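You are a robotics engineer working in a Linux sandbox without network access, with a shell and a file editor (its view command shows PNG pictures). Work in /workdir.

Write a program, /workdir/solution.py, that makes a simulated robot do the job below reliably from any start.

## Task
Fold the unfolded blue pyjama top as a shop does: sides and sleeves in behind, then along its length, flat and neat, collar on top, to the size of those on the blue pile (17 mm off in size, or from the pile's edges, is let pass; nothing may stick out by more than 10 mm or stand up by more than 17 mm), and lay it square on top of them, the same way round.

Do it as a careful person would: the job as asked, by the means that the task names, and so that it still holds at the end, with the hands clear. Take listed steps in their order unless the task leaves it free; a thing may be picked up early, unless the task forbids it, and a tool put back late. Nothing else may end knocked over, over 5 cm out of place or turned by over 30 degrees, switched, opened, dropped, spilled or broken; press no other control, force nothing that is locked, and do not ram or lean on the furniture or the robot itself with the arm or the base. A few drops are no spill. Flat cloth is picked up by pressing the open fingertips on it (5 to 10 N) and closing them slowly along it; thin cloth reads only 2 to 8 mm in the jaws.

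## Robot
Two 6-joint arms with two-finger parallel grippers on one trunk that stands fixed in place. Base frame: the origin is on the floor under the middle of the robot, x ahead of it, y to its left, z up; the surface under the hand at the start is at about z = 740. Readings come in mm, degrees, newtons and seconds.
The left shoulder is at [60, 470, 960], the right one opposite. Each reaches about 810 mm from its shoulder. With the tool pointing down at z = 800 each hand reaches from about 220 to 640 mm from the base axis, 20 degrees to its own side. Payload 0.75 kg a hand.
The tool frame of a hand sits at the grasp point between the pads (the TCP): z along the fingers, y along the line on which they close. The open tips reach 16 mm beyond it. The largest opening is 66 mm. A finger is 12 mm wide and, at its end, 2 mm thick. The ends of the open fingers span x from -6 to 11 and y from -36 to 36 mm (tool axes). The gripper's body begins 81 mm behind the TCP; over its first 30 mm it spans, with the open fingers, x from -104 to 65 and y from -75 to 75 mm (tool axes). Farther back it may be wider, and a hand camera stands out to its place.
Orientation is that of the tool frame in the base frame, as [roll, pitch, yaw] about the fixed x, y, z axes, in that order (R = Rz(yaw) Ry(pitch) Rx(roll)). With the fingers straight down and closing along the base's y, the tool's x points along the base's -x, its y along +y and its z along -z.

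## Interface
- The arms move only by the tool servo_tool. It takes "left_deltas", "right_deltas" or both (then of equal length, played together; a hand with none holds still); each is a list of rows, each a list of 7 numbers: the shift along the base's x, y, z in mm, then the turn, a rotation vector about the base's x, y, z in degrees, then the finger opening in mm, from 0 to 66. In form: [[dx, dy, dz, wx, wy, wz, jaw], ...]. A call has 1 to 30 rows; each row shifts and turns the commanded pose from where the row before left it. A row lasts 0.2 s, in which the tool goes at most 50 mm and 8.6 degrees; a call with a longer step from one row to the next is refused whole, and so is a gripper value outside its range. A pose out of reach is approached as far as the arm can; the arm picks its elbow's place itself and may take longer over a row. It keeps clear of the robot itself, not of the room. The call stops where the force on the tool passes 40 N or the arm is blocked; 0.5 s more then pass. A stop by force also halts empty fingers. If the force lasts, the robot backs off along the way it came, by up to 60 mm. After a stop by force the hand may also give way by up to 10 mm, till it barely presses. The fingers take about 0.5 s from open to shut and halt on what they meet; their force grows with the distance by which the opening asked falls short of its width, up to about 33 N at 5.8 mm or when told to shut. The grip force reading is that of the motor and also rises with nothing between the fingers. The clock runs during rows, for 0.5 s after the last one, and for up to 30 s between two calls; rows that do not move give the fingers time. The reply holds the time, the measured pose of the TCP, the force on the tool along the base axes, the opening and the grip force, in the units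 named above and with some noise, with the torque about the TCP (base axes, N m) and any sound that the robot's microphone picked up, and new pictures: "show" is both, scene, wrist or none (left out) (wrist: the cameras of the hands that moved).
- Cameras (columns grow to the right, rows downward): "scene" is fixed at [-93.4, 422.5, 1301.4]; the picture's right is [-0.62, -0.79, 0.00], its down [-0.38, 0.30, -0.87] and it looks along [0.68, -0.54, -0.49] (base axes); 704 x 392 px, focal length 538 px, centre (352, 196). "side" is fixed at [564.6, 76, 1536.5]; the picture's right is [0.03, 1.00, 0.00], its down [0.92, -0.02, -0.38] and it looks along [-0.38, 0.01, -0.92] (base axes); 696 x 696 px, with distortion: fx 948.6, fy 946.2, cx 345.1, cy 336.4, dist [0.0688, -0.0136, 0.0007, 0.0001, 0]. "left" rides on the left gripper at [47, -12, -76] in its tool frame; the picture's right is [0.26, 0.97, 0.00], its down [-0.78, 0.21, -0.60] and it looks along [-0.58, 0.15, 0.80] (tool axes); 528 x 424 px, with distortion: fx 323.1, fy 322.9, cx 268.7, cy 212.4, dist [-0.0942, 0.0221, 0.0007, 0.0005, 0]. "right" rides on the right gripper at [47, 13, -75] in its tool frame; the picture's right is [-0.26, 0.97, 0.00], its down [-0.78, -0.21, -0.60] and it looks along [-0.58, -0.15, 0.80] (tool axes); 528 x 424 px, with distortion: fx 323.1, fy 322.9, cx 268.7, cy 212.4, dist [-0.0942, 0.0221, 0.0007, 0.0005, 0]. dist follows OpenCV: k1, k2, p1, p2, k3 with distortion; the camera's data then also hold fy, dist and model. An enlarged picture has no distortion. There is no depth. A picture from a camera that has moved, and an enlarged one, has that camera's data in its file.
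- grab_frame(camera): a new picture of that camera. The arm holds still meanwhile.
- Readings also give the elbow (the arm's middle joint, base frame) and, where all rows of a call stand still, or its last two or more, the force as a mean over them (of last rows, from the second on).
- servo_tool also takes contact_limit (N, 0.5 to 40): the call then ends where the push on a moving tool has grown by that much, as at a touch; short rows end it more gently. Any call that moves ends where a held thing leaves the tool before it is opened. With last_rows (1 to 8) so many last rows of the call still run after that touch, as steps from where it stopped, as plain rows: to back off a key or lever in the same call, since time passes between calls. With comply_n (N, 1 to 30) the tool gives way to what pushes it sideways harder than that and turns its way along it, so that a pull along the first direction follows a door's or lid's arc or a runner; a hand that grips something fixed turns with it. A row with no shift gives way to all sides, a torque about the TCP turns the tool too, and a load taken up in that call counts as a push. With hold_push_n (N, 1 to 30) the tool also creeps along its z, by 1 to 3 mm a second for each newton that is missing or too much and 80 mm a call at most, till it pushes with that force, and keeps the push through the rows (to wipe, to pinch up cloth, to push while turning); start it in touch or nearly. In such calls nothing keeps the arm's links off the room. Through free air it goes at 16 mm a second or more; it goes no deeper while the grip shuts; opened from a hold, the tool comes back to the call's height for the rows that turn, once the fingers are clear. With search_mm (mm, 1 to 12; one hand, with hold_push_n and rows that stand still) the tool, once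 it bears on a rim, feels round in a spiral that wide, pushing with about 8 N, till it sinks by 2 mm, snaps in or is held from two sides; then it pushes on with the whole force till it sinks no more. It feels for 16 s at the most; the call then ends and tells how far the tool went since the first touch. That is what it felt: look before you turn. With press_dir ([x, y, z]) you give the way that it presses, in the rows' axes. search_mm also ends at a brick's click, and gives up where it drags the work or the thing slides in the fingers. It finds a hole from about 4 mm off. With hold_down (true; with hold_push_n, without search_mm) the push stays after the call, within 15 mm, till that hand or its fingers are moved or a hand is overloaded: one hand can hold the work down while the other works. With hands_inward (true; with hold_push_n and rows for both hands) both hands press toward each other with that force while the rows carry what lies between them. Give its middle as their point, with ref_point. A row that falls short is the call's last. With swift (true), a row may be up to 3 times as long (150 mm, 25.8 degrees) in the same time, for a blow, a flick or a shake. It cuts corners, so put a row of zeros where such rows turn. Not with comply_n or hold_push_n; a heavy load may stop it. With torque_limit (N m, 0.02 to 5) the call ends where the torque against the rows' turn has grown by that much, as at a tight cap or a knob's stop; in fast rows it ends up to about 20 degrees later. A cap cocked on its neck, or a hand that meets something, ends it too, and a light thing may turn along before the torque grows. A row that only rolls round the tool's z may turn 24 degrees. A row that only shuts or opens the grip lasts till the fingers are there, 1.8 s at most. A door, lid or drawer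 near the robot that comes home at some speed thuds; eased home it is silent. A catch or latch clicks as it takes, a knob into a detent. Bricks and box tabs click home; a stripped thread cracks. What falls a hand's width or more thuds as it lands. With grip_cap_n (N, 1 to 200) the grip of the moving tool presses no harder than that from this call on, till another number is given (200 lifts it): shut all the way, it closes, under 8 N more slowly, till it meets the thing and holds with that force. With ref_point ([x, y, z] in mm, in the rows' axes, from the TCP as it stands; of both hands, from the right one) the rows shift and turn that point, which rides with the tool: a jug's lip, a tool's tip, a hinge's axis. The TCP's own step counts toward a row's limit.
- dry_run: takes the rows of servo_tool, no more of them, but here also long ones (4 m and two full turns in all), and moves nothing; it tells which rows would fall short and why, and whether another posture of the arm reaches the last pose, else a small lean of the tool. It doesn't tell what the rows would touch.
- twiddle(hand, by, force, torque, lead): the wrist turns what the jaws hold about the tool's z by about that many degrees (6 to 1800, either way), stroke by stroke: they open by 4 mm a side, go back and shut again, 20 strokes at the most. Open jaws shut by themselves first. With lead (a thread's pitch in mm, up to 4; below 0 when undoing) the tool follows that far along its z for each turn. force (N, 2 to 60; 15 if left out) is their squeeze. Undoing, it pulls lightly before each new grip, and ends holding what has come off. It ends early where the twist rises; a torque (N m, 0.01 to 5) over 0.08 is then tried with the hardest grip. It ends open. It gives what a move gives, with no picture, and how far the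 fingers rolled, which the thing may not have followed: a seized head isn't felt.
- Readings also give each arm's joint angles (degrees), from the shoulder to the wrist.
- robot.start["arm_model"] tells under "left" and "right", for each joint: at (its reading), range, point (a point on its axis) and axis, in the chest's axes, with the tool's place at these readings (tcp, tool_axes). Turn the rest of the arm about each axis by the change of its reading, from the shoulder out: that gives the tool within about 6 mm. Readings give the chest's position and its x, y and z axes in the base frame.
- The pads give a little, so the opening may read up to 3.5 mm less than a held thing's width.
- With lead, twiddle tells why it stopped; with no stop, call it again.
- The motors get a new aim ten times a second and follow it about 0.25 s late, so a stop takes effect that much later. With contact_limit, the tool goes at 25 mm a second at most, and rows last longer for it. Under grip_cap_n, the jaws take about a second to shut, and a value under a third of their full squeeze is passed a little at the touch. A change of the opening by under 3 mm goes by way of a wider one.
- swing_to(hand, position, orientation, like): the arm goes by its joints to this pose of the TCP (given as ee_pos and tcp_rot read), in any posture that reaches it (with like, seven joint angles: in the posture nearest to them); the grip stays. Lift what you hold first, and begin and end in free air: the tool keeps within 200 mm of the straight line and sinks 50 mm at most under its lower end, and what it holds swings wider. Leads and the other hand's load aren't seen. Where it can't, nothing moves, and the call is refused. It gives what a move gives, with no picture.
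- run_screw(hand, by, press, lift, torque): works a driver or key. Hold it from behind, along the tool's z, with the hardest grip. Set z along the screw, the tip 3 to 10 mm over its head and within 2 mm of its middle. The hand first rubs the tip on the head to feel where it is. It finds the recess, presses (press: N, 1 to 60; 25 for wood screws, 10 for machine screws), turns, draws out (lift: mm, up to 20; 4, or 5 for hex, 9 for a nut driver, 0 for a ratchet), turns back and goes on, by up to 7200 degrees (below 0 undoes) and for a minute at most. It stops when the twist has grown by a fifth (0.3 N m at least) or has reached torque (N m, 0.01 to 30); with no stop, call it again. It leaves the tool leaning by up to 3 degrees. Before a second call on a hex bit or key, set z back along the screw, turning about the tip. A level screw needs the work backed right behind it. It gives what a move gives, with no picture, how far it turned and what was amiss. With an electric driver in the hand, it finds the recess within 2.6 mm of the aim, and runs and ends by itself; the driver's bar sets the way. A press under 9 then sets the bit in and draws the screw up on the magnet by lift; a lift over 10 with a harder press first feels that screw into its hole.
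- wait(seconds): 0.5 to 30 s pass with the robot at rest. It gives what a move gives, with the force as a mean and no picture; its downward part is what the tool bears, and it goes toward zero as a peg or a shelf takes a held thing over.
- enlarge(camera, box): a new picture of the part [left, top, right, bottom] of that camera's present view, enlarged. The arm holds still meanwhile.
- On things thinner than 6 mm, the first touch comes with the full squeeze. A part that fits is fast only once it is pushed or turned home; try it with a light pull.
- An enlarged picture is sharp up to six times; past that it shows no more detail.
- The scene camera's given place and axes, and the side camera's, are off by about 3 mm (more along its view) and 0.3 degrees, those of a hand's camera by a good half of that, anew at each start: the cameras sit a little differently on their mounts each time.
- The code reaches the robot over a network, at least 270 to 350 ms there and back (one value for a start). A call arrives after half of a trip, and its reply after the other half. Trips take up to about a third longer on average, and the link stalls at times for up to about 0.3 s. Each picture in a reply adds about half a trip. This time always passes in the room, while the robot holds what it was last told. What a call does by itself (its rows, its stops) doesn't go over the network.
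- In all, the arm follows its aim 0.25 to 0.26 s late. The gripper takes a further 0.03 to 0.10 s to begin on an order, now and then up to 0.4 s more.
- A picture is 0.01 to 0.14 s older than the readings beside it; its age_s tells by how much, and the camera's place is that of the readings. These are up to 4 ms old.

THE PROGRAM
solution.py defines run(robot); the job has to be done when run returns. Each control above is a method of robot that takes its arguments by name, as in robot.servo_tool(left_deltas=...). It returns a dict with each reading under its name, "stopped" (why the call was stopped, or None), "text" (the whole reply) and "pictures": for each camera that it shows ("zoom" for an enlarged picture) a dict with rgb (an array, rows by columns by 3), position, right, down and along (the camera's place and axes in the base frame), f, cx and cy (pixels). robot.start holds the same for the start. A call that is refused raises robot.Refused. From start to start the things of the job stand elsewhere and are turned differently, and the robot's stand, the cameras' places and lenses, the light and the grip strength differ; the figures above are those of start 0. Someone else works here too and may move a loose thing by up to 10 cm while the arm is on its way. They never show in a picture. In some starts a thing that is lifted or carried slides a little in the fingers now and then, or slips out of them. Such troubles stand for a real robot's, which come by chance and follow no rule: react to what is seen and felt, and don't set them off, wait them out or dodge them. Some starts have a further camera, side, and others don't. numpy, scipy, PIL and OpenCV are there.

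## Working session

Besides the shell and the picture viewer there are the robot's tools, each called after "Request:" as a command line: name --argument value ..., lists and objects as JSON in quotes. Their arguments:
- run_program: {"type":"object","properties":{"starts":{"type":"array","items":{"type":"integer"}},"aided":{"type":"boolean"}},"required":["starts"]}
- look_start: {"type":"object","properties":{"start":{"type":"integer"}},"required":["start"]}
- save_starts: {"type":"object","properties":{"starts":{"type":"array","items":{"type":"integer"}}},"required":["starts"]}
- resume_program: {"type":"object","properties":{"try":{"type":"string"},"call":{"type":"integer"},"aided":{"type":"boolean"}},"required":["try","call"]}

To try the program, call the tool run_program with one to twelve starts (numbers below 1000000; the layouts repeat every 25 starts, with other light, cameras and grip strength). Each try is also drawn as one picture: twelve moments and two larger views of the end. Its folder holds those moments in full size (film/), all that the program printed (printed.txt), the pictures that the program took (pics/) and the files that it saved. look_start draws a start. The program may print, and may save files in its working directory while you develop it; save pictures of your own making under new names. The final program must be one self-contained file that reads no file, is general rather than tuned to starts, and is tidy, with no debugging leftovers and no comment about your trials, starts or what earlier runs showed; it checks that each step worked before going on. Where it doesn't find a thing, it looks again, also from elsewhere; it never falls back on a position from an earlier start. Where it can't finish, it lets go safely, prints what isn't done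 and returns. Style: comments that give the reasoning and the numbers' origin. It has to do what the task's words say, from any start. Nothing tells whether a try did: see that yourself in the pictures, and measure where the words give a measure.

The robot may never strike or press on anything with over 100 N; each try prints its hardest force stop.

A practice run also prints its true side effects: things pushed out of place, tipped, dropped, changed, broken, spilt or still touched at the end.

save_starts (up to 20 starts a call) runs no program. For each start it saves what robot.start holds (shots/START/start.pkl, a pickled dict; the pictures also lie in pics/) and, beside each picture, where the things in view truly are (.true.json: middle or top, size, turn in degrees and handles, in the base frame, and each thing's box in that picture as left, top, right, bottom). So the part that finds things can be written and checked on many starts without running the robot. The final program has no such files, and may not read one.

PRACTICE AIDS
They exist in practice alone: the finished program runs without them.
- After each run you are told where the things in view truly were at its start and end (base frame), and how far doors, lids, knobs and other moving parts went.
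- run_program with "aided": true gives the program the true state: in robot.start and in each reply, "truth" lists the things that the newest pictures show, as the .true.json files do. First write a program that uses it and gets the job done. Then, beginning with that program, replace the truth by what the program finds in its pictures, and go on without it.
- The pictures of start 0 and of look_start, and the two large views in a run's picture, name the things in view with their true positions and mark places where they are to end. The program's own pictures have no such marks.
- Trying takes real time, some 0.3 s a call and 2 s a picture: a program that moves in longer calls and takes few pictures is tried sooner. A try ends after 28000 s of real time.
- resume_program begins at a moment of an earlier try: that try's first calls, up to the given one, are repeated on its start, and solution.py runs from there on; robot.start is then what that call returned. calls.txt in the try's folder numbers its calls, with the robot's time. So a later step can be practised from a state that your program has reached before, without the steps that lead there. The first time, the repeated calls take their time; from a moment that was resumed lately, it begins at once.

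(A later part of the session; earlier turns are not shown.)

```bash
cd /workdir && ls && cat dev/var.py && grep -n "" dev/p5_task.py | sed -n 1,400p
```

```text
__pycache__
camfit.py
colors.py
dev
dev_020
dev_021
dev_022
dev_023
dev_024
dev_026
dev_027
dev_029
dev_033
dev_037
dev_038
ds.py
ev.py
ev3.py
ev4.py
ev5.py
ev6.py
ev7.py
ext.pkl
fake.py
fin.py
final_027.py
final_034.py
final_039.py
geo.py
jerr.py
jf4.py
jf5.py
jfit.py
jfit2.py
jfit3.py
keep_b.pkl
kfit.py
leaflets.json
mk.sh
mkfinal.sh
mont.py
mos.py
off.py
pics
pk.py
plan.py
pv.py
runs
sh.py
sh2.py
sheet.py
shots
shw.py
solution.py
st.py
start0
summ.py
sv.py
sv2.py
sv3.py
t_b1.py
t_b2.py
t_b3.py
t_b4.py
t_bfit.py
t_bfit2.py
t_bias.py
t_bite.py
t_c2.py
t_cal.py
t_chk.py
t_col.py
t_cuff.py
t_ext.py
t_fl.py
t_gap.py
t_hang.py
t_hem.py
t_hem2.py
t_low.py
t_model.py
t_off.py
t_oth.py
t_ov.py
t_pile.py
t_pv.py
t_pv2.py
t_rot.py
t_rot2.py
t_sh2.py
t_sh3.py
t_shape.py
t_shear.py
t_snag.py
t_sq.py
t_st.py
t_strip.py
t_tap.py
t_tr.py
tips.py
tips2.py
tmpl.py
tr.py

def mark(t): SPY.tag=t
def say(*a): SPY.say(*a)
def side_view(rig,pose,z,tag,n):
    mark(tag)
    for yaw in (80,105)[:n]:
        rig.move({rig.right:[(np.r_[pose[:2],z]-max(300,pose[1]-90)*heading(yaw),tool(yaw,40,yaw),66.)]},show='wrist',rest=1)
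def fake_slip(rig):
    global SLIP
    SLIP=0; a=rig.left; rig.move({a:[(*a.aim,20.)]},rest=3,gain=0); rig.move({a:[(a.aim[0]+30*UP,a.aim[1],0.)]},rest=3,gain=0)

def after(name,action,nth=1):
    f=globals()[name]; n=[0]
    def g(rig,*a,**k):
        r=f(rig,*a,**k); n[0]+=1
        if n[0]==nth: say('INJECT after',name); action(rig,r,*a); say('INJECT done')
        return r
    globals()[name]=g
def shove(d,spot,**kw):
    def act(rig,pose,*a):
        slide(rig,pose,np.array(pose[:3])+d,spot,**kw); survey(rig)
    return act
def shove_pile(d):
    def act(rig,pile,*a):
        arm=rig.left; R=tool(pile[2]); p=place_points([0,-135,rig.eyes.table+12],pile)
        rig.move({arm:[(p+90*UP,R,66.)]},rest=1); R=tool(pile[2]+90)
        rig.move({arm:[(p+90*UP,R,66.),(p,R,66.)]},pace=25,rest=1); rig.move({arm:[(p+heading(pile[2]+90)*(40+d),R,66.)]},pace=8,rest=1)
        rig.move({arm:[(p+heading(pile[2]+90)*(20+d),R,66.),(p+heading(pile[2]+90)*(20+d)+150*UP,R,66.)]},pace=25)
    return act
def drop_in(tag,share,nth=1):
    """the jaws open part-way through the nth move with this tag"""
    real=Rig.move; n=[0]
    def move(rig,ways,pace=42.,**kw):
        if SPY.tag==tag:
            n[0]+=1
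            if n[0]==nth:
                say('INJECT drop',tag); paths=rig.paths(ways,pace); k=int(len(next(iter(paths.values())))*share); arm=next(iter(ways))
                real(rig,{a:p[:k] for a,p in paths.items()},pace=pace); real(rig,{arm:[(*arm.aim,25.)]},rest=3,gain=0)
                real(rig,{a:[(*q[:2],25. if a is arm else q[2]) for q in p[k:]] for a,p in paths.items()},pace=pace)
                return real(rig,{a:p[-1:] for a,p in paths.items()},pace=pace,**dict(kw,rest=4))
        return real(rig,ways,pace=pace,**kw)
    Rig.move=move
INJ=dict(top0=lambda:after('calibrate',shove([45,-75,-8],(-175,115))),
         top0b=lambda:after('calibrate',shove([90,-20,8],(-175,115))),
         top1=lambda:after('square_up',shove([10,-75,5],(-175,115))),
         strip=lambda:after('fold_sides',shove([10,70,4],(-200,62),lean=17)),
         stripb=lambda:after('fold_sides',shove([40,-70,-6],(-170,62),lean=17)),
         packet=lambda:after('fold_lengthwise',shove([20,-80,8],(0,62),lean=17)),
         pile=lambda:after('find_pile',shove_pile(50),2),
         sleeve=lambda:drop_in('over',.45), sleeve2=lambda:drop_in('over',.7,3),
         bring=lambda:drop_in('bring',.5))
VAR={}
DO={}
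real_run=run
NOSIDE=0
def main(robot):
    globals().update(VAR.get(robot.num,{}))
    if NOSIDE: robot.start=dict(robot.start,pictures={k:v for k,v in robot.start['pictures'].items() if k!='side'})
    if robot.num in DO: INJ[DO[robot.num]]()
    real_run(robot)
INJ['sleeve3']=lambda:drop_in('over',.7,1)
INJ['sleeve4']=lambda:drop_in('over',.85,3)
DO={}
def logged(name,word):
    f=globals()[name]
    def g(*a,**k):
        r=f(*a,**k); say(word,r[0] if isinstance(r,tuple) else r); return r
    globals()[name]=g
logged('find_strip','strip'); logged('find_hem','hem'); logged('find_packet','packet')
def refuse(force,times,only=None):
    """the first pinches made with this force count as missed"""
    real=globals()['grip']; n=[0]
    def g(rig,pinches,f,least,steps=4):
        if f==force and n[0]<times:
            n[0]+=1; say('INJECT miss')
            if only is None: return real(rig,pinches,f,17.9,steps)
            rc=globals()['close_on']
            def c(rig,*a):
                rc(rig,*a); getattr(rig,only).gap=.5
            globals()['close_on']=c
            try: return real(rig,pinches,f,least,steps)
            finally: globals()['close_on']=rc
        return real(rig,pinches,f,least,steps)
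    globals()['grip']=g
INJ.update(m_sl2=lambda:refuse(6.,2),m_slr=lambda:refuse(6.,2,'right'),m_sh=lambda:refuse(7.,1),m_shl=lambda:refuse(7.,1,'left'),m_pk=lambda:refuse(8.,1))
DO={875:'m_sl2',876:'m_sl2',877:'m_slr',878:'m_slr',879:'m_slr',880:'m_sh',881:'m_sh',882:'m_shl',883:'m_pk',884:'m_pk',885:'m_pk'}
def skew(deg,dv=0):
    real=globals()['lay_on_pile']
    globals()['lay_on_pile']=lambda rig,arm,pile,held:(globals().update(MOVED=1.),real(rig,arm,pile+[0,dv,deg,0],held),globals().update(MOVED=.15))[1]
def shear(v):
    real=globals()['turn_over']
    def g(*a):
        globals()['LAY_SHIFT']=v; return real(*a)
    globals()['turn_over']=g; globals()['straighten']=lambda rig,hem,pile:(mark('survey2'),find_packet(rig,[*place_points([-80,0],hem),hem[2]],pile)[0])[1]
INJ.update(L=lambda:shear(-22.),R=lambda:shear(0.),cw=lambda:skew(-6),ccw=lambda:skew(6),vr=lambda:skew(0,-9),vl=lambda:skew(0,9))
DO={900:'L',901:'L',902:'L',903:'L',904:'R',905:'R',906:'R',907:'cw',908:'cw',909:'ccw',910:'vr',916:'vl'}
DO={}
VAR={950:dict(PROBE=5),951:dict(PROBE=-5),952:dict(PROBE=5),953:dict(PROBE=-5),
     954:dict(PROBE=5,WRIST=0),955:dict(PROBE=-5,WRIST=0),956:dict(PROBE=5,WRIST=0),957:dict(PROBE=-5,WRIST=0),
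     958:dict(PROBE=5,STEER=0,WRIST=2),959:dict(PROBE=-5,STEER=0,WRIST=2)}
1:
2:
3:# ---------------------------------------------------------------- hands on cloth
4:
5:HOLDING = 1.2       # mm in the jaws: a pinched sleeve reads 2 to 3, the folded top 6 to 10; a mere rim would slip
6:
7:
8:class Pinch:
9:    """A grip on an edge: the inner finger holds the cloth down at a spot while the outer one scoops the edge up."""
10:
11:    def __init__(self, spot, outward, axes, width, more_lean=0.0):
12:        self.spot, self.outward, self.axes, self.width, self.more_lean = spot, outward, axes, width, more_lean
13:
14:    def at(self, shut=0.0, height=0.0):
15:        """The hand's (tip, axes, jaw), this share of the way shut, with the lower fingertip this high over the spot."""
16:        axes = turn(shut * self.more_lean * np.cross(UP, self.outward)) @ self.axes
17:        jaw, across = self.width * (1 - shut), axes[:, 1] * np.sign(axes[:, 1] @ self.outward)
18:        return self.spot + (jaw / 2 + 1) * across * [1, 1, -1] + height * UP, axes, jaw
19:
20:
21:def hover(rig, pinches, heights):
22:    """Come over the spots by stages, each of which takes out more of the arms' error; gives the hands' views."""
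23:    mark("hover")   #dev
24:    for height in heights:
25:        views = rig.move({arm: [pinch.at(0, height)] for arm, pinch in pinches.items()},
26:                         show="wrist" if height == heights[-1] else "none", rest=1, gain=0.8)
27:    return views
28:
29:
30:def close_on(rig, pinches, force, steps):
31:    """Press the open fingertips down and shut them slowly, the hands moving so that the inner finger stays put."""
32:    mark("down")   #dev
33:    rig.move({arm: [pinch.at(0, 6)] for arm, pinch in pinches.items()}, pace=15, rest=1, gain=0)
34:    mark("press")   #dev
35:    # The push must be complete before the fingers shut, as the tool then sinks no farther: that takes 2 s.
36:    misses = {arm: (arm.pose()[0] - pinch.at()[0]) * [0.8, 0.8, 0] for arm, pinch in pinches.items()}
37:    if max(np.linalg.norm(miss) for miss in misses.values()) > 20:
38:        raise Stopped("a hand did not get to the cloth")
39:    rig.press({arm: [(pinch.at()[0] + misses[arm], pinch.axes, pinch.width)] + [pinch.at()] * 10
40:               for arm, pinch in pinches.items()}, force)
41:    mark("close")   #dev
42:    rig.press({arm: [pinch.at(shut) for shut in np.linspace(0, 1, steps + 1)] for arm, pinch in pinches.items()}, force)
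43:    late = [arm for arm in pinches if arm.gap > 15]     # a gripper is slow to begin now and then
44:    if late:
45:        rig.press({arm: [pinches[arm].at(1)] * 5 for arm in late}, force)
46:
47:
48:def grip(rig, pinches, force, least_gap, steps=4):
49:    """Pinch from hovering. Gives the pinches that caught less than least_gap; those hands have let go and risen."""
50:    try:
51:        close_on(rig, pinches, force, steps)
52:        failed = {arm: pinch for arm, pinch in pinches.items() if not least_gap <= arm.gap <= 18.0}
53:        if failed:      # opening on the table, the way it shut, smooths the edge; opened in the air, it may stay on a finger
54:            mark("letgo")   #dev
55:            rig.press({arm: [pinch.at(shut) for shut in np.r_[np.linspace(1, 0, steps + 1), 0, 0]]
56:                       for arm, pinch in failed.items()}, 4.0)
57:    except Stopped:
58:        failed = dict(pinches)
59:    if failed:
60:        mark("letgo")   #dev
61:        rig.move({arm: [pinch.at(0, 10)] for arm, pinch in failed.items()}, pace=15, rest=1, gain=0)
62:        rig.move({arm: [pinch.at(0, 55)] for arm, pinch in failed.items()}, rest=1)
63:    return failed
64:
65:
66:def clear_hands(rig):
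67:    """Lower whatever is held till it lies, open, and lift the hands off it."""
68:    mark("clear")   #dev
69:    low = rig.eyes.table + PILE_HEIGHT + 15     # clear of the pile, and too low for anything to fall
70:    for arm in rig.arms:
71:        arm.aim = arm.pose()
72:    holding = [arm for arm in rig.arms if arm.jaw == 0 and arm.gap >= HOLDING]
73:    if holding:
74:        rig.move({arm: [(np.minimum(arm.aim[0], [np.inf, np.inf, low]), arm.aim[1], 0.0)] for arm in holding}, pace=25, gain=0)
75:    rig.move({arm: [(*arm.aim, 40.0)] for arm in rig.arms}, rest=3, gain=0)
76:    rig.move({arm: [(np.maximum(arm.aim[0], [-np.inf, -np.inf, low + 100]), arm.aim[1], 40.0)] for arm in rig.arms}, pace=25)
77:
78:
79:def slide(rig, pose, goal, spot, outline=None, spread=2.0, lean=0.0):
80:    """Slide cloth over the table from one pose to another, under the shut fingertips of both hands.
81:
82:    The fingertips press on the spot (u, v) of the cloth's own frame and on its mirror image, and part
83:    by a little so that the cloth between them stays smooth; near together, the wrists must lean apart.
84:    With an outline, the hands look first; if the cloth is no longer there, they leave it alone and give False.
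85:    """
86:    pose = np.array(pose[:3])
87:    shift = np.r_[goal[:2] - pose[:2], wrap(goal[2] - pose[2])]
88:
89:    def tip(arm, share, height=0.0):
90:        return place_points([spot[0], arm.side * (spot[1] + spread * share), rig.eyes.table + height], pose + shift * share)
91:
92:    # Far out, the wrists lean straight back: leaning sideways, they would near what stands beside the top.
93:    axes = {arm: arm.within_reach(tip(arm, 1), arm.within_reach(tip(arm, 0), tool(0, lean, -arm.side * 90), 0.0), 0.0)
94:            for arm in rig.arms}
95:    mark("reach")   #dev
96:    views = rig.move({arm: [(tip(arm, 0, 70), axes[arm], 0.0)] for arm in rig.arms}, rest=1, gain=0.8,
97:                     show="none" if outline is None else "both")
98:    if outline is not None: say("  misplaced", misplaced(rig.eyes, views, outline))   #dev
99:    if outline is not None and misplaced(rig.eyes, views, outline) > MOVED:
100:        return False
101:    rig.move({arm: [(tip(arm, 0, 10), axes[arm], 0.0)] for arm in rig.arms}, pace=30, rest=1)
102:    count = min(int(max(np.linalg.norm(tip(arm, 1) - tip(arm, 0)) for arm in rig.arms) / 14) + 2, 24)
103:    mark("slide")   #dev
104:    # Six rows at rest let the push grow; 4 N is enough to take both layers along.
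105:    rig.press({arm: [(tip(arm, share), axes[arm], 0.0) for share in np.r_[np.zeros(6), np.linspace(0, 1, count + 1)]]
106:               for arm in rig.arms}, 4.0)
107:    rig.move({arm: [(arm.aim[0] + 60 * UP, axes[arm], 0.0)] for arm in rig.arms}, rest=1)
108:    return True
109:
110:
111:# ---------------------------------------------------------------- looking round
112:
113:def lookout(arm, x=330.0, y=190.0, z=1020.0):
114:    """A pose from which the hand's camera sees the middle of the table, with the hand well clear of it."""
115:    return np.array([x, arm.side * y, z]), tool(-arm.side * 35, 10, -arm.side * 90), WIDE_OPEN
116:
117:
118:def survey(rig, *place):
119:    return rig.move({arm: [lookout(arm, *place)] for arm in rig.arms}, show="both", rest=1) + rig.grab("side")
120:
121:
122:def calibrate(rig):
123:    """Find the top, and with it the errors of arms and cameras: all views must show it in the same place."""
124:    mark("calibrate")   #dev
125:    eyes, views = rig.eyes, rig.eyes.views(rig.robot.start)
126:    unknown = eyes.errors.copy(), eyes.certainty.copy()
127:    for aside in (-25.0, -110.0, 60.0):     # the middle of the table first, then either side of it
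128:        # Poses that differ in height and turn tell the joints' errors apart.
129:        for x, y, z, yaw, lean in ((270, 140, 1150, 15, 0), (330, 160, 860, 50, 0), (430, 160, 900, 20, -15)):
130:            views += rig.move({arm: [(np.array([x, arm.side * y + aside, z]), tool(-arm.side * yaw, lean), WIDE_OPEN)]
131:                               for arm in rig.arms}, show="wrist", rest=1)
132:        guess = search(eyes, views, top_outline(np.zeros(5)))
133:        top, matched = eyes.fit(views, top_outline, [*guess, 0, 0], [50, 50, 10, 0.4, 0.4],
134:                                gates=(60, 60, 45, 30, 20, 12, 8, 5, 4, 3, 3), calibrate=True)
135:        top[2], outline = wrap(top[2]), top_outline(top)
136:        say("top", top, coverage(outline, matched), max(misplaced(eyes, [view], outline) for view in views), eyes.table, eyes.cameras)   #dev
137:        if coverage(outline, matched) > 0.7 and max(misplaced(eyes, [view], outline) for view in views) < MOVED:
138:            for arm in rig.arms:
139:                arm.aim = arm.pose()
140:            return top
141:        eyes.errors, eyes.certainty = unknown[0].copy(), unknown[1].copy()
142:        views = rig.grab("scene", "side")
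143:    raise Trouble("no unfolded blue top was found")
144:
145:
146:def locate(rig, outline, guess, spread, ignore, what, views=None):
147:    """Fit an outline near a guess. Where it isn't there, search the table for it, then look again from higher up."""
148:    for place in ((), (270.0, 150.0, 1140.0)):
149:        views = views or survey(rig, *place)
150:        for searching in (False, True):
151:            start = np.array(guess, float)
152:            if searching:
153:                start[:3] = search(rig.eyes, views, outline(np.r_[0, 0, 0, start[3:]]), ignore,
154:                                   start[2] + np.arange(-45, 46, 5))
155:            numbers, matched = rig.eyes.fit(views, outline, start, spread, gates=(40, 28, 18, 12, 8, 5, 4))
156:            say(what.split()[-1] + "?", numbers, round(coverage(outline(numbers), matched), 2), round(misplaced(rig.eyes, views, outline(numbers)), 2))   #dev
157:            if coverage(outline(numbers), matched) > 0.55 and misplaced(rig.eyes, views, outline(numbers)) < MOVED:
158:                return numbers, views
159:        views = None
160:    raise Trouble(what + " is not to be seen lying flat")
161:
162:
163:def look_down_on(rig, arm, pose):
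164:    """From 380 mm up, leaned so that the camera looks straight down past the fingers."""
165:    yaw = np.clip(pose[2], -40.0, 40.0)
166:    return rig.move({arm: [(place_points([-10, -20 * arm.side, 1120], [*pose[:2], yaw]), tool(yaw, -17, yaw), WIDE_OPEN)]},
167:                    show="wrist", rest=1)
168:
169:
170:def find_pile(rig, ignore, guess=None):
171:    """The pile's pose. It is sought at the guess, then at either side of the table; ignore is the loose top's outline."""
172:    places = [] if guess is None else [guess]
173:    places += [np.array([x, side * y, 0.0]) for side in (1, -1) for x, y in ((350.0, 400.0), (420.0, 300.0))]
174:    closer_looks = 2
175:    while places:
176:        place = places.pop(0)
177:        arm = rig.left if place[1] > 0 else rig.right
178:        views = look_down_on(rig, arm, place)
179:        rough, fits = search(rig.eyes, views, pile_outline(np.zeros(4)), ignore), []
180:        for about in (0, 180):      # only the collar's outline tells which way round it lies
181:            pile, matched = rig.eyes.fit(views, pile_outline, [*(rough + [0, 0, about]), 0], [20, 20, 8, 3],
182:                                         gates=(25, 15, 10, 6, 4, 3, 2.5))
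183:            pile[2] = wrap(pile[2])
184:            fits.append((coverage(pile_outline(pile), matched), pile))
185:        (other, _), (share, pile) = sorted(fits, key=lambda fit: fit[0])
186:        say("pile", pile, [f[0] for f in fits])   #dev
187:        if share > 0.72 and share - other > 0.04:       # the collar's tips are about a tenth of the outline
188:            return pile
189:        if share > 0.35 and closer_looks:
190:            places.insert(0, pile)
191:            closer_looks -= 1
192:    raise Trouble("the blue pile was not found")
193:
194:
195:# ---------------------------------------------------------------- laying the top out
196:
197:HEM_X = 702.0       # with the hem here, the shoulders can be lifted and drawn back without nearing the robot's stand
198:SLEEVE_TIP = (-337.0, 260.0)        # the cuff's outer corner in HALF_TOP
199:
200:
201:def working_place(top, pile):
202:    """Where the top is folded: straight ahead, 25 to 50 mm toward the free side, its sleeve 43 mm clear of the pile."""
203:    side, slope = np.sign(pile[1]), np.radians(pile[2])
204:    pile_edge = abs(pile[1]) - FOLDED[1] / 2 / np.cos(slope) + side * np.tan(slope) * (HEM_X + SLEEVE_TIP[0] - pile[0])
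205:    aside = min(np.clip(side * place_points([-175, 0], top)[1], -50, -25), pile_edge - SLEEVE_TIP[1] - 43)
206:    return np.array([max(HEM_X, top[0] + 5), side * aside, top[2] - np.clip(top[2], -30, 30), *top[3:]])
207:
208:
209:def find_top(rig, guess, pile):
210:    mark("survey0")   #dev
211:    return locate(rig, top_outline, guess, [15, 15, 4, 0.01, 0.01], pile_outline(pile), "the unfolded top")
212:
213:
214:def square_up(rig, top, pile):
215:    """Bring the flat top to its working place. Gives its pose there.
216:
217:    Cloth that is pushed rucks up ahead of the finger, so the top is only ever drawn: forward by its
218:    middle, which turns and shifts it, and then 8 mm more from near the hem, which smooths it. One
219:    that lies too far out for that is first drawn back by its shoulders.
220:    """
221:    for _ in range(4):
222:        if top[0] + 115 * abs(np.sin(np.radians(top[2]))) > HEM_X + 20:
223:            goal = top - [top[0] - HEM_X + 50, 0, top[2] / 2, 0, 0]
224:            slide(rig, top, goal, (-370, 115), top_outline(top))
225:            top = find_top(rig, goal, pile)[0]
226:        goal = working_place(top, pile)
227:        slid = slide(rig, top, goal, (-175, 115), top_outline(top))
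228:        top, views = find_top(rig, goal, pile)
229:        if not slid:
230:            continue
231:        lower_sides = np.isin(np.arange(21), (0, 19, 20))       # the hem and the seams that rise from it
232:        hem_end = rig.eyes.fit(views, top_outline, top, [10, 10, 3, 0.01, 0.01], use=lower_sides)[0]
233:        say("  hem end", hem_end - top)   #dev
234:        goal[0] = max(goal[0], top[0]) + 8
235:        SPY.goal = goal   #dev
236:        slide(rig, hem_end, goal, (-80, 138), top_outline(top))
237:        top = find_top(rig, goal, pile)[0]
238:        say("squared", top, goal)   #dev
239:        if top[0] > HEM_X - 10 and abs(place_points([-175, 0], top)[1] - goal[1]) < 20 and abs(top[2]) < 5:
240:            return top
241:    raise Trouble("the top could not be laid straight")
242:
243:
244:# ---------------------------------------------------------------- folding the sides in
245:
246:SLEEVE_BITE = 26.0      # deep enough for the outer finger to scoop up both layers of the cuff
247:FOLD_V = 90.0           # the fold line: half the pile's width, less what the roll bulges beyond it
248:FOLD_DU = -26.0         # the cuff is laid this much nearer the collar, which draws the side in down to the hem
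249:
250:
251:def sleeve_pinch(rig, arm, top, tip):
252:    spot = place_points([tip[0], arm.side * (tip[1] - SLEEVE_BITE), rig.eyes.table], top)
253:    # Where the reach demands a lean, it is straight ahead, so that both fingertips meet the table.
254:    return Pinch(spot, heading(top[2] + arm.side * 90), arm.within_reach(spot, tool(top[2]), top[2]), SLEEVE_BITE + 14)
255:
256:
257:def aim_at_sleeves(rig, top):
258:    """Hover over both cuffs. Gives the pinches, or None if the top has gone from under the hands."""
259:    views = hover(rig, {arm: sleeve_pinch(rig, arm, top, SLEEVE_TIP) for arm in rig.arms}, (90, 40))
260:    if misplaced(rig.eyes, views, top_outline(top)) > MOVED:
261:        return None
262:    pinches, sides = {}, np.arange(21)
263:    for arm in rig.arms:    # seen from so near, the sleeve's place is free of what is left of the arm's errors
264:        sleeve = sides < 6 if arm.side > 0 else (sides >= 14) & (sides < 20)
265:        near = rig.eyes.fit([view for view in views if view.arm is arm], top_outline, top, [4, 4, 1, 0.01, 0.01],
266:                            gates=(15, 10, 6, 4), use=sleeve)[0]
267:        pinches[arm] = sleeve_pinch(rig, arm, near, SLEEVE_TIP)
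268:    return pinches
269:
270:
271:def fold_side(rig, arm, top, tip):
272:    """Take the cuff over the fold line on a flat arc, so that it never lifts the body, and lay it down."""
273:    line = FOLD_V - np.interp(tip[1], [170, 230], [18, 0])      # a narrow flap unrolls a little when it is let go
274:    radius = tip[1] - SLEEVE_BITE - 2 - line
275:
276:    def on_arc(share):
277:        angle = np.pi * share
278:        along = np.interp(share, [0, 0.2, 0.5, 0.8, 1], [0, 1.5, 5, 5, FOLD_DU]) * (tip[1] - FOLD_V) / (SLEEVE_TIP[1] - FOLD_V)
279:        height = 8 + 10 * share + 0.6 * radius * np.sin(angle) * (1 - 0.3 * abs(np.cos(angle)))
280:        point = [tip[0] + along, arm.side * (line + radius * np.cos(angle)), rig.eyes.table + height]
281:        return place_points(point, top), tool(top[2]), 0.0
282:
283:    mark("over")   #dev
284:    try:
285:        rig.move({arm: [on_arc(share) for share in np.arange(1, 9) / 10]}, pace=40)
286:        rig.move({arm: [on_arc(0.9), on_arc(1.0)]}, pace=20, rest=1)
287:    except Stopped:
288:        pass    # the next look shows where the sleeve has fallen
289:    (point, axes), onward = arm.aim, heading(top[2] - arm.side * 90)
290:    mark("open")   #dev
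291:    # The hand goes on by half the opening, so that the finger on the sleeve's side does not push it back.
292:    rig.move({arm: [(point + 12 * onward, axes, 30.0)]}, pace=6, rest=1, gain=0)
293:    rig.move({arm: [(point + 14 * onward + 45 * UP, axes, 30.0), lookout(arm, y=220, z=900)]}, pace=40)
294:
295:
296:def left_out(rig, views, top, side):
297:    """The farthest point (u, v) of what still lies beyond the fold line on this side; None if it is folded in.
298:
299:    A sleeve that is out comes first, as folding it draws the whole side in. Then comes the side's lower
300:    part, as near the hem as the arm can work, and last the stretch by the armpit.
301:    """
302:    for first, last, allowed in ((-420.0, -260.0, 50), (-150.0, -110.0, 25), (-330.0, -200.0, 25)):
303:        us, vs = np.meshgrid(np.arange(first, last, 4.0), np.arange(60.0, 284.0, 4.0), indexing="ij")
304:        plan = rig.eyes.plan(views, place_points(np.dstack([us, side * vs, np.full_like(us, rig.eyes.table + 6)]), top))
305:        reach = 58.0 + 4.0 * ((plan > 0.5) & (np.cumsum(plan < -0.5, axis=1) == 0)).sum(axis=1)
306:        if reach.max() > FOLD_V + allowed:
307:            return float(us[reach > reach.max() - 6, 0].mean()), float(reach.max())
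308:    return None
309:
310:
311:def find_strip(rig, guess, pile, views=None):
312:    return locate(rig, strip_outline, [*guess[:3]] + [FOLD_V + 2] * 6, [10, 10, 3] + [15] * 6, pile_outline(pile),
313:                  "the top with its sides folded", views)[0]
314:
315:
316:def fold_sides(rig, top, pile):
317:    """Fold both sides with their sleeves onto the back. Gives the strip that is left."""
318:    for _ in range(3):
319:        top = square_up(rig, top, pile)
320:        pinches = aim_at_sleeves(rig, top)
321:        if pinches:
322:            break
323:        clear_hands(rig)
324:        top = find_top(rig, top, pile)[0]
325:    else:
326:        raise Trouble("the top did not stay where it was laid")
327:    tips = {arm: SLEEVE_TIP for arm in sorted(rig.arms, key=lambda arm: arm.side * pile[1])}
328:    for attempt in range(5):
329:        if attempt:
330:            pinches = {arm: sleeve_pinch(rig, arm, top, tip) for arm, tip in tips.items()}
331:            hover(rig, pinches, (90, 40))
332:        missed = grip(rig, pinches, 6.0, HOLDING)       # the hand that waits its turn holds the top in place
333:        for arm, tip in tips.items():
334:            if arm not in missed:
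335:                fold_side(rig, arm, top, tip)
336:        mark("survey1")   #dev
337:        views = survey(rig)
338:        tips = {arm: left_out(rig, views, top, arm.side) for arm in tips}
339:        say("outermost", list(tips.values()))   #dev
340:        # A sleeve that was missed or has slipped is taken again where it now lies. A cuff that seems
341:        # less than 25 mm out of place is only rucked by the pinch, and is taken just a little deeper.
342:        tips = {arm: tip if np.linalg.norm(np.subtract(tip, SLEEVE_TIP)) > 25 else np.add(SLEEVE_TIP, [0, -2 - 2 * attempt])
343:                for arm, tip in tips.items() if tip}
344:        if not tips:
345:            return find_strip(rig, top, pile, views)
346:    raise Trouble("a side could not be folded in")
347:
348:
349:# ---------------------------------------------------------------- folding along the length
350:
351:SHOULDER_BITE = 25.0    # reaches past the shoulder's edge into the side that is folded over it
352:DRAWN_X = 185.0         # the shoulders are drawn back to here, 60 mm above the front edge of the robot's stand
353:# The shoulders' way from the hem and their height: low enough that the sleeves cannot swing out from
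354:# under the upper half, and high enough that it does not drag the lower half along.
355:TURN_WAY = [(-265, 108), (-150, 113), (-46, 104)]
356:OVERLAP = 33.0          # the collar's tips go this far beyond the hem, which gives the upper half the pile's length
357:LAY_HEIGHT = 38.0       # of the fingertips as they let go: just over both halves
358:LAY_SHIFT = -11.5       # away from the pile: carrying shears the upper half toward it by about as much
359:SLIP = 0   #dev
360:
361:
362:def shoulder_axes(arm, yaw, pitch, twist):
363:    """Jaws that close along the strip. The wrists lean apart, or the two hands would meet."""
364:    return turn(pitch * heading(yaw - 90)) @ tool(yaw + arm.side * (90 - twist), 17, yaw - arm.side * 90)
365:
366:
367:def take_shoulders(rig, strip, bite):
368:    """Pinch both shoulders. Gives where on the strip each hand holds, or None if the strip has gone from under them."""
369:    holds, empty = {}, rig.arms
370:    for deeper, least_gap in ((0, 2.0), (6, 2.0), (12, HOLDING)):       # at the last try a thin hold will do
371:        pinches = {}
372:        for arm in empty:
373:            half = strip[5 if arm.side > 0 else 8]
374:            holds[arm] = np.array([shoulder_line(half) + bite + deeper, arm.side * (half - 15), rig.eyes.table])
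375:            axes = turn(-arm.side * 15 * UP) @ shoulder_axes(arm, strip[2], 6, 0)       # square to the shoulder's slope
376:            pinches[arm] = Pinch(place_points(holds[arm], strip), heading(strip[2] + 180), axes, bite + deeper + 16)
377:        views = hover(rig, pinches, (45,) if deeper else (100, 45))
378:        if not deeper and misplaced(rig.eyes, views, strip_outline(strip)) > MOVED:
379:            return None
380:        empty = grip(rig, pinches, 7.0, least_gap)
381:        if not empty:
382:            return holds
383:    raise Trouble("a shoulder could not be picked up")
384:
385:
386:def find_hem(rig, views, strip):
387:    """The pose of the hem's end of a strip that has been drawn toward the robot."""
388:    us = np.arange(-290.0, 20.0, 3.0)
389:    plan = rig.eyes.plan(views, place_points([[(u, v, rig.eyes.table + FLAT_HEIGHT) for u in us] for v in (-30, 0, 30)], strip))
390:    end = us[np.cumsum(plan.sum(axis=0)).argmax()]      # most cloth before it and most table after it
391:    guess = [*place_points([end, 0.3 * (strip[3] - strip[6])], strip), strip[2], *(strip[3:5] + strip[6:8]) / 2]
392:    return rig.eyes.fit(views, lower_outline, guess, [6, 8, 2.0, 3, 3], gates=(25, 20, 12, 8, 5, 4), use=np.arange(6) != 2)[0]
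393:
394:
395:def turn_over(rig, strip, holds, side):
396:    """Lift the held shoulders, draw the hem within reach, and lay the upper half over the lower. Gives the hem's pose."""
397:    arms, (start, middle, _) = rig.arms, np.mean(list(holds.values()), axis=0)
398:    span = holds[rig.left][1] - middle
399:
400:    def at(arm, pose, along, height, pitch, twist, across=0.0, jaw=0.0):
```

```bash
cd /workdir && grep -n "" dev/p5_task.py | sed -n 400,700p
```

```text
400:    def at(arm, pose, along, height, pitch, twist, across=0.0, jaw=0.0):
401:        tip = place_points([along, arm.side * span + across, rig.eyes.table + height], pose)
402:        return tip, arm.within_reach(tip, shoulder_axes(arm, pose[2], pitch, twist), pose[2] - arm.side * 90), jaw
403:
404:    mark("raise")   #dev
405:    # Back and 160 mm up brings the hem some 200 mm nearer, and leaves the sleeves lying on the slope.
406:    views = rig.move({arm: [(place_points(holds[arm], strip) + 35 * UP, arm.aim[1], 0.0),
407:                            at(arm, strip, start - 43, 120, 12, 25, middle),
408:                            at(arm, strip, DRAWN_X - strip[0], 160, 12, 25, middle)]
409:                      for arm in arms}, pace=35, show="both", rest=1) + rig.grab("side")
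410:    if SLIP: fake_slip(rig)   #dev
411:    if min(arm.gap for arm in arms) < HOLDING:
412:        raise Stopped("a shoulder has slipped")
413:    hem = find_hem(rig, views, strip)
414:    lay, end = np.r_[place_points([0, LAY_SHIFT * side], hem), hem[2]], HALF_TOP[:, 0].min() - start + OVERLAP
415:    mark("flip")   #dev
416:    # Done briskly, the turn is over before the lower half begins to slide.
417:    rig.move({arm: [at(arm, lay, *point, pitch, twist) for point, pitch, twist in zip(TURN_WAY, (8, 4, 2), (8, -8, -20))]
418:              + [at(arm, lay, end - 3, LAY_HEIGHT + 20, 0, -25)] for arm in arms}, pace=140, gain=0.7)
419:    mark("lay")   #dev
420:    rig.move({arm: [at(arm, lay, end, LAY_HEIGHT, 0, -25)] for arm in arms}, pace=15, rest=1, gain=0)
421:    mark("open2")   #dev
422:    # The hands go on by half the opening; then the open fingers sweep the pinched edge forward till it falls flat.
423:    rig.move({arm: [at(arm, lay, end + 14, LAY_HEIGHT, 3, -25, arm.side * 6.3, 30.0)] for arm in arms}, pace=6, rest=1, gain=0)
424:    mark("sweep")   #dev
425:    rig.move({arm: [at(arm, lay, end + 14 + 42 * share, LAY_HEIGHT - 3, 3 + 10 * share, -25, arm.side * 6.3, 30.0)
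426:                    for share in (0.2, 1.0)] for arm in arms}, pace=10, gain=0)
427:    mark("up2")   #dev
428:    # The hands come back before they turn, so that they swing clear of what stands beside the top.
429:    rig.move({arm: [(arm.aim[0] + step, arm.aim[1], 30.0) for step in ([0, 0, 70], [-170, arm.side * 25, 130])]
430:              for arm in arms}, pace=30)
431:    return hem
432:
433:
434:def find_packet(rig, guess, pile):
435:    return locate(rig, packet_outline, [*guess[:3], *FOLDED], [25, 10, 4, 20, 15], pile_outline(pile), "the folded top")
436:
437:
438:def straighten(rig, hem, pile):
439:    """Look at the folded top. If it is short or askew, slide the shoulders, where they lie on the table beyond the hem."""
440:    mark("survey2")   #dev
441:    packet, views = find_packet(rig, [*place_points([-80, 0], hem), hem[2]], pile)
442:    collar = rig.eyes.fit(views, collar_outline, [*place_points([packet[3] / 2 - 17, 0], packet), packet[2], FOLD_V],
443:                          [15, 15, 6, 5], gates=(25, 15, 10, 7, 5, 4), use=np.arange(11) != 5)[0]
444:    line = LAY_SHIFT * np.sign(pile[1]) / 2
445:    beyond, aside = own_points(collar, hem) - [0, line]
446:    say("collar", np.array([beyond, aside, collar[2] - hem[2], collar[3]]))   #dev
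447:    short = FOLDED[0] - packet[3]
448:    if (abs(aside) < 12 and short < 10) or abs(aside) > 35:     # beyond 35 mm, it is the fit that is off
449:        return packet
450:    goal = np.r_[place_points([beyond + np.clip(short, 3, 18), line], hem), collar[2] - np.degrees(aside / FOLDED[0])]
451:    slide(rig, collar, goal, (-10, 68), spread=4.0, lean=17)
452:    mark("survey2")   #dev
453:    return find_packet(rig, packet, pile)[0]
454:
455:
456:def fold_lengthwise(rig, strip, pile):
457:    """Fold the strip so that the front of its upper half comes on top. Gives the folded top's pose and size."""
458:    home = strip.copy()
459:    for attempt in range(3):
460:        holds = take_shoulders(rig, strip, SHOULDER_BITE + 6 * attempt)
461:        try:
462:            hem = turn_over(rig, strip, holds, np.sign(pile[1])) if holds else None
463:        except Stopped:
464:            hem = None
465:        if hem is not None:
466:            return straighten(rig, hem, pile)
467:        clear_hands(rig)
468:        if not holds:       # the strip has been moved: it is brought back by its upper half, to a little short of its place
469:            strip = find_strip(rig, strip, pile)
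470:            goal = np.r_[min(strip[0], home[0] - 25), home[1:]]
471:            slide(rig, strip, goal, (-300, 62), lean=17)
472:            strip = find_strip(rig, goal, pile)
473:        # Drawn by its hem, a strip that has slipped or is bent lies flat and straight again.
474:        slide(rig, find_hem(rig, survey(rig), strip), home, (-110, 62), lean=17)
475:        strip = find_strip(rig, home, pile)
476:    raise Trouble("the shoulders could not be laid over")
477:
478:
479:# ---------------------------------------------------------------- onto the pile
480:
481:CARRY_U = -9.0          # the top hangs straight from here, its collar's end being the lighter one
482:CARRY_BITE = 41.0       # deep enough for the outer finger to get under the lower half as well
483:# The hand's way, from where the held spot is to lie on the pile, and its height: high enough to lift the
484:# trailing side off the table, so that it does not push the pile, then down till the top lies stretched.
485:CARRY_WAY = [(-133, 125), (-73, 145), (-23, 125), (0, 97), (14, 57)]
486:NEAREST_X = 263.0       # nearer than this over the pile, the hand would meet its own arm's foot
487:WRIST_ROOM = 650.0      # to the side of the robot's middle; the wall stands at 700
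488:# Where the laid top is patted (toward its collar, toward the held side) and with what opening: first
489:# on the hump that the pinch leaves, then round the rolled sides, where the layers stand highest.
490:PATS = [(-20, 68, 30), (-20, 68, 66), (50, 68, 30), (55, -68, 30), (-15, -68, 50), (-80, -68, 25), (-80, 68, 25)]
491:
492:
493:def carry_pose(rig, arm, pose, across, height, lean=22.0):
494:    """The carrying hand over a top with this pose; across counts toward the side that it holds."""
495:    return (place_points([CARRY_U, arm.side * across, rig.eyes.table + height], pose),
496:            tool(pose[2], lean, pose[2] - arm.side * 90), 0.0)
497:
498:
499:def put_down(rig, arm, pose):
500:    """Lower the held side to this pose, open so that only the outer finger moves, and draw that out from under it."""
501:    rig.move({arm: [pose]}, pace=25, rest=1, gain=0)
502:    tip, axes = arm.aim
503:    outward = heading(angle_of(-pose[1][:, 2]))
504:    steeper = turn(10 * np.cross(outward, UP)) @ axes
505:    mark("open3")   #dev
506:    # The outer finger of the leaning hand sinks as it opens; 5 mm up keeps it off the pile.
507:    rig.move({arm: [(tip + 18 * outward + 5 * UP, axes, 50.0)]}, pace=10, rest=2, gain=0)
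508:    rig.move({arm: [(tip + 38 * outward + 25 * UP, steeper, 50.0), (tip + 45 * outward + 80 * UP, steeper, 50.0)]}, pace=15)
509:
510:
511:def take_packet(rig, arm, packet, bite):
512:    """Pinch the folded top's side through both halves and lift that side.
513:
514:    Gives how far from the top's middle line the hand holds it, or None if that failed and the hand is free.
515:    """
516:    pose = np.r_[place_points([(FOLDED[0] - packet[3]) / 2, 0], packet), packet[2]]     # the fold is what gets lined up
517:    across = packet[4] / 2 - bite
518:    # Leaning in, and more so as it shuts, the outer finger slides under the lower half like a spatula.
519:    spot, axes, _ = carry_pose(rig, arm, pose, across, 0, lean=16)
520:    pinch = {arm: Pinch(spot, heading(pose[2] + arm.side * 90), axes, min(bite + 18.5, WIDE_OPEN), more_lean=16)}
521:    views = hover(rig, pinch, (110, 55))
522:    say("  misplaced", misplaced(rig.eyes, views, packet_outline(packet)))   #dev
523:    if misplaced(rig.eyes, views, packet_outline(packet)) > 2 * MOVED or grip(rig, pinch, 8.0, 5.0, steps=6):
524:        return None
525:    mark("hang")   #dev
526:    views = rig.move({arm: [carry_pose(rig, arm, pose, across - 4, 30, lean=30), carry_pose(rig, arm, pose, across - 26, 80)]},
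527:                     pace=30, rest=1, show="wrist")
528:    # The jaws cannot tell if the lower half was missed, but then there is still cloth on the table below them.
529:    us, vs = np.meshgrid(np.arange(8.0, 19.0, 2.0), np.arange(0.0, 15.0, 2.0))
530:    below = place_points(np.dstack([CARRY_U + us, arm.side * (across + vs), np.full_like(us, rig.eyes.table + 8)]), pose)
531:    say("  left below", (rig.eyes.plan(views, below) > 0.5).mean(), (rig.eyes.plan(views, below) < -0.5).mean())   #dev
532:    if arm.gap > 3.8 and (rig.eyes.plan(views, below) > 0.5).mean() < 0.5:
533:        return across - 1.5 * (arm.gap - 8.0)       # the layers are 8 mm thick; any more is cloth that was gathered
534:    put_down(rig, arm, carry_pose(rig, arm, pose, across + 8, 22, lean=32))
535:    return None
536:
537:
538:def slant(rig, views, pile, side):
539:    """The angle between the pile's side and the carried top's trailing edge, which rests on the table; 0 if unseen."""
540:    us, vs = np.meshgrid(np.arange(-80.0, 56.0, 4.0), side * np.arange(-240.0, -80.0), indexing="ij")
541:    plan = rig.eyes.plan(views, place_points(np.dstack([us, vs, np.full_like(us, rig.eyes.table + 12)]), pile))
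542:    first = (plan > 0.5).argmax(axis=1)
543:    seen = (first > 0) & (plan[:, 0] < -0.5)
544:    say("  seen", seen.sum())   #dev
545:    if seen.sum() < len(seen) / 2:
546:        return 0.0
547:    return float(np.degrees(np.arctan(np.polyfit(us[seen, 0], vs[0, first[seen]], 1)[0])))
548:
549:
550:STEER, WRIST, PROBE = 2.0, 1.0, 0.0   #dev
551:
552:
553:def lay_on_pile(rig, arm, other, pile, held):
554:    """Draw the held top up over the pile's side and lay it down. False if it had to be left on the table."""
555:    beside = carry_pose(rig, arm, pile, -165, 75)
556:    beside[0][0] = max(beside[0][0], 305)       # the fold stays clear of the table's near edge
557:    mark("bring")   #dev
558:    views = rig.move({arm: [beside]}, pace=40, gain=0.8, show="wrist")
559:    say("  pile misplaced", misplaced(rig.eyes, views, pile_outline(pile)))   #dev
560:    if misplaced(rig.eyes, views, pile_outline(pile)) > MOVED or arm.gap < 3.8:
561:        put_down(rig, arm, (beside[0] - 53 * UP, beside[1], 0.0))
562:        return False
563:    # The more the hand leans as it lets go, the flatter the pinched side falls.
564:    room = (WRIST_ROOM - abs(pile[1]) - held - CARRY_WAY[-1][0]) / arm.HAND
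565:    lean = float(np.clip(np.degrees(np.arcsin(np.clip(room, 0.0, 1.0))), 20, 36))
566:    way = [carry_pose(rig, arm, pile, held + across, height, 22 + (lean - 22) * share)
567:           for (across, height), share in zip(CARRY_WAY, (0, 0, 0.3, 0.7, 1))]
568:    watch = np.array([pile[0], pile[1] - arm.side * 400, 1040.0]), tool(arm.side * 85, 22, arm.side * 85), WIDE_OPEN
569:    mark("st1")   #dev
570:    rig.move({arm: way[:1], other: [watch]}, pace=40, gain=0.8)
571:    seen = slant(rig, rig.grab(other.name), pile, arm.side)
572:    twist = np.clip(1.3 - 0.65 * seen + PROBE, -8, 8)
573:    say("steer", np.array([seen, twist, STEER, WRIST]))   #dev
574:    end = way[-1][0]
575:    way = [(end + turn(STEER * twist * UP) @ (tip - end), turn(WRIST * twist * UP) @ axes, jaw) for tip, axes, jaw in way]
576:    mark("st1b"); rig.move({arm: way[:1]}, pace=25, gain=0); say("slantb", slant(rig, rig.grab(other.name), pile, arm.side))   #dev
577:    mark("st2"); rig.move({arm: way[1:2]}, pace=25, gain=0); say("slant2", slant(rig, rig.grab(other.name), pile, arm.side))   #dev
578:    mark("lay3")   #dev
579:    rig.move({arm: way[2:-1]}, pace=25, gain=0)
580:    put_down(rig, arm, way[-1])
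581:    return True
582:
583:
584:def pat_flat(rig, arm, pile):
585:    """Press the laid top flat. The pile slides easily, so the fingers go only straight down and up."""
586:    for along, across, jaw in PATS:
587:        mark(f"t_{PATS.index((along, across, jaw))}")   #dev
588:        spot = place_points([along, arm.side * across, rig.eyes.table + PILE_HEIGHT], pile)
589:        spot += max(0.0, NEAREST_X - spot[0]) * heading(pile[2])
590:        above, down = ((spot + height * UP, tool(pile[2] + arm.side * 90), jaw) for height in (62, 9))
591:        rig.move({arm: [above]}, rest=1)
592:        try:
593:            rig.move({arm: [down, down, above]}, pace=15, gain=0)
594:        except Stopped:
595:            rig.move({arm: [above]})
596:
597:
598:def stack(rig, packet, pile):
599:    """Take the folded top to the pile and lay it on top. Gives the hand that did it, and the pile's pose."""
600:    arm, other = (rig.left, rig.right) if pile[1] > 0 else (rig.right, rig.left)
601:    for attempt in range(4):
602:        rig.move({other: [lookout(other, 280, 300, 1000)]})
603:        mark("pile2")   #dev
604:        pile = find_pile(rig, packet_outline(packet), pile)
605:        try:
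606:            held = take_packet(rig, arm, packet, CARRY_BITE + 2 * attempt)
607:            if held and lay_on_pile(rig, arm, other, pile, held):
608:                mark("pile1"); look_down_on(rig, arm, pile)   #dev
609:                pat_flat(rig, arm, pile)
610:                return arm, pile
611:        except Stopped:
612:            pass
613:        clear_hands(rig)
614:        mark("survey3")   #dev
615:        packet = find_packet(rig, packet, pile)[0]
616:    raise Trouble("the folded top could not be carried to the pile")
617:
618:
619:def inspect(rig, arm, pile):
620:    """Look down on the pile, with the hands clear, and measure the top that now lies on it."""
621:    mark("pile3")   #dev
622:    views = look_down_on(rig, arm, pile)
623:    laid, matched = rig.eyes.fit(views, lambda numbers: packet_outline(numbers, PILE_HEIGHT), [*pile[:3], *FOLDED],
624:                                 [20, 20, 5, 15, 15], gates=(30, 20, 12, 8, 5))
625:    outline = packet_outline(laid, PILE_HEIGHT)
626:    say('placed', np.r_[own_points(laid, pile), laid[2] - pile[2], laid[3:]], 'cov', coverage(outline, matched), misplaced(rig.eyes, views, outline))   #dev
627:    side_view(rig, pile, 800, "s_pile", 1)   #dev
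628:    if coverage(outline, matched) < 0.55 or misplaced(rig.eyes, views, outline) > MOVED / 2:
629:        raise Trouble("the top does not lie neatly on the pile")
630:    corners = own_points(outline, pile)
631:    edges = np.abs(np.r_[corners.max(axis=0), -corners.min(axis=0)] - np.tile(FOLDED, 2) / 2).max()
632:    report = f"it measures {laid[3]:.0f} by {laid[4]:.0f} mm, its edges within {edges:.0f} mm of the pile's"
633:    if max(edges, *np.abs(laid[3:] - FOLDED)) > 17:     # what the task lets pass
634:        raise Trouble(report)
635:    return report
636:
637:
638:def run(robot):
639:    rig = Rig(robot)
640:    undone = ["folding the sides in", "folding along the length", "laying the top square on the pile"]
641:    try:
642:        top = calibrate(rig)
643:        mark("pile0")   #dev
644:        pile = find_pile(rig, top_outline(top))
645:        strip = fold_sides(rig, top, pile)
646:        undone.pop(0)
647:        packet = fold_lengthwise(rig, strip, pile)
648:        undone.pop(0)
649:        print(f"The folded top lies on the pile: {inspect(rig, *stack(rig, packet, pile))}.")
650:    except (Trouble, robot.Refused) as trouble:
651:        say(traceback.format_exc())   #dev
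652:        print(f"Not done: {'; '.join(undone)} ({trouble}).")
653:        for _ in range(2):      # after a stop the robot backs off, so a second try goes through
654:            try:
655:                clear_hands(rig)
656:                break
657:            except (Stopped, robot.Refused):
658:                continue
```

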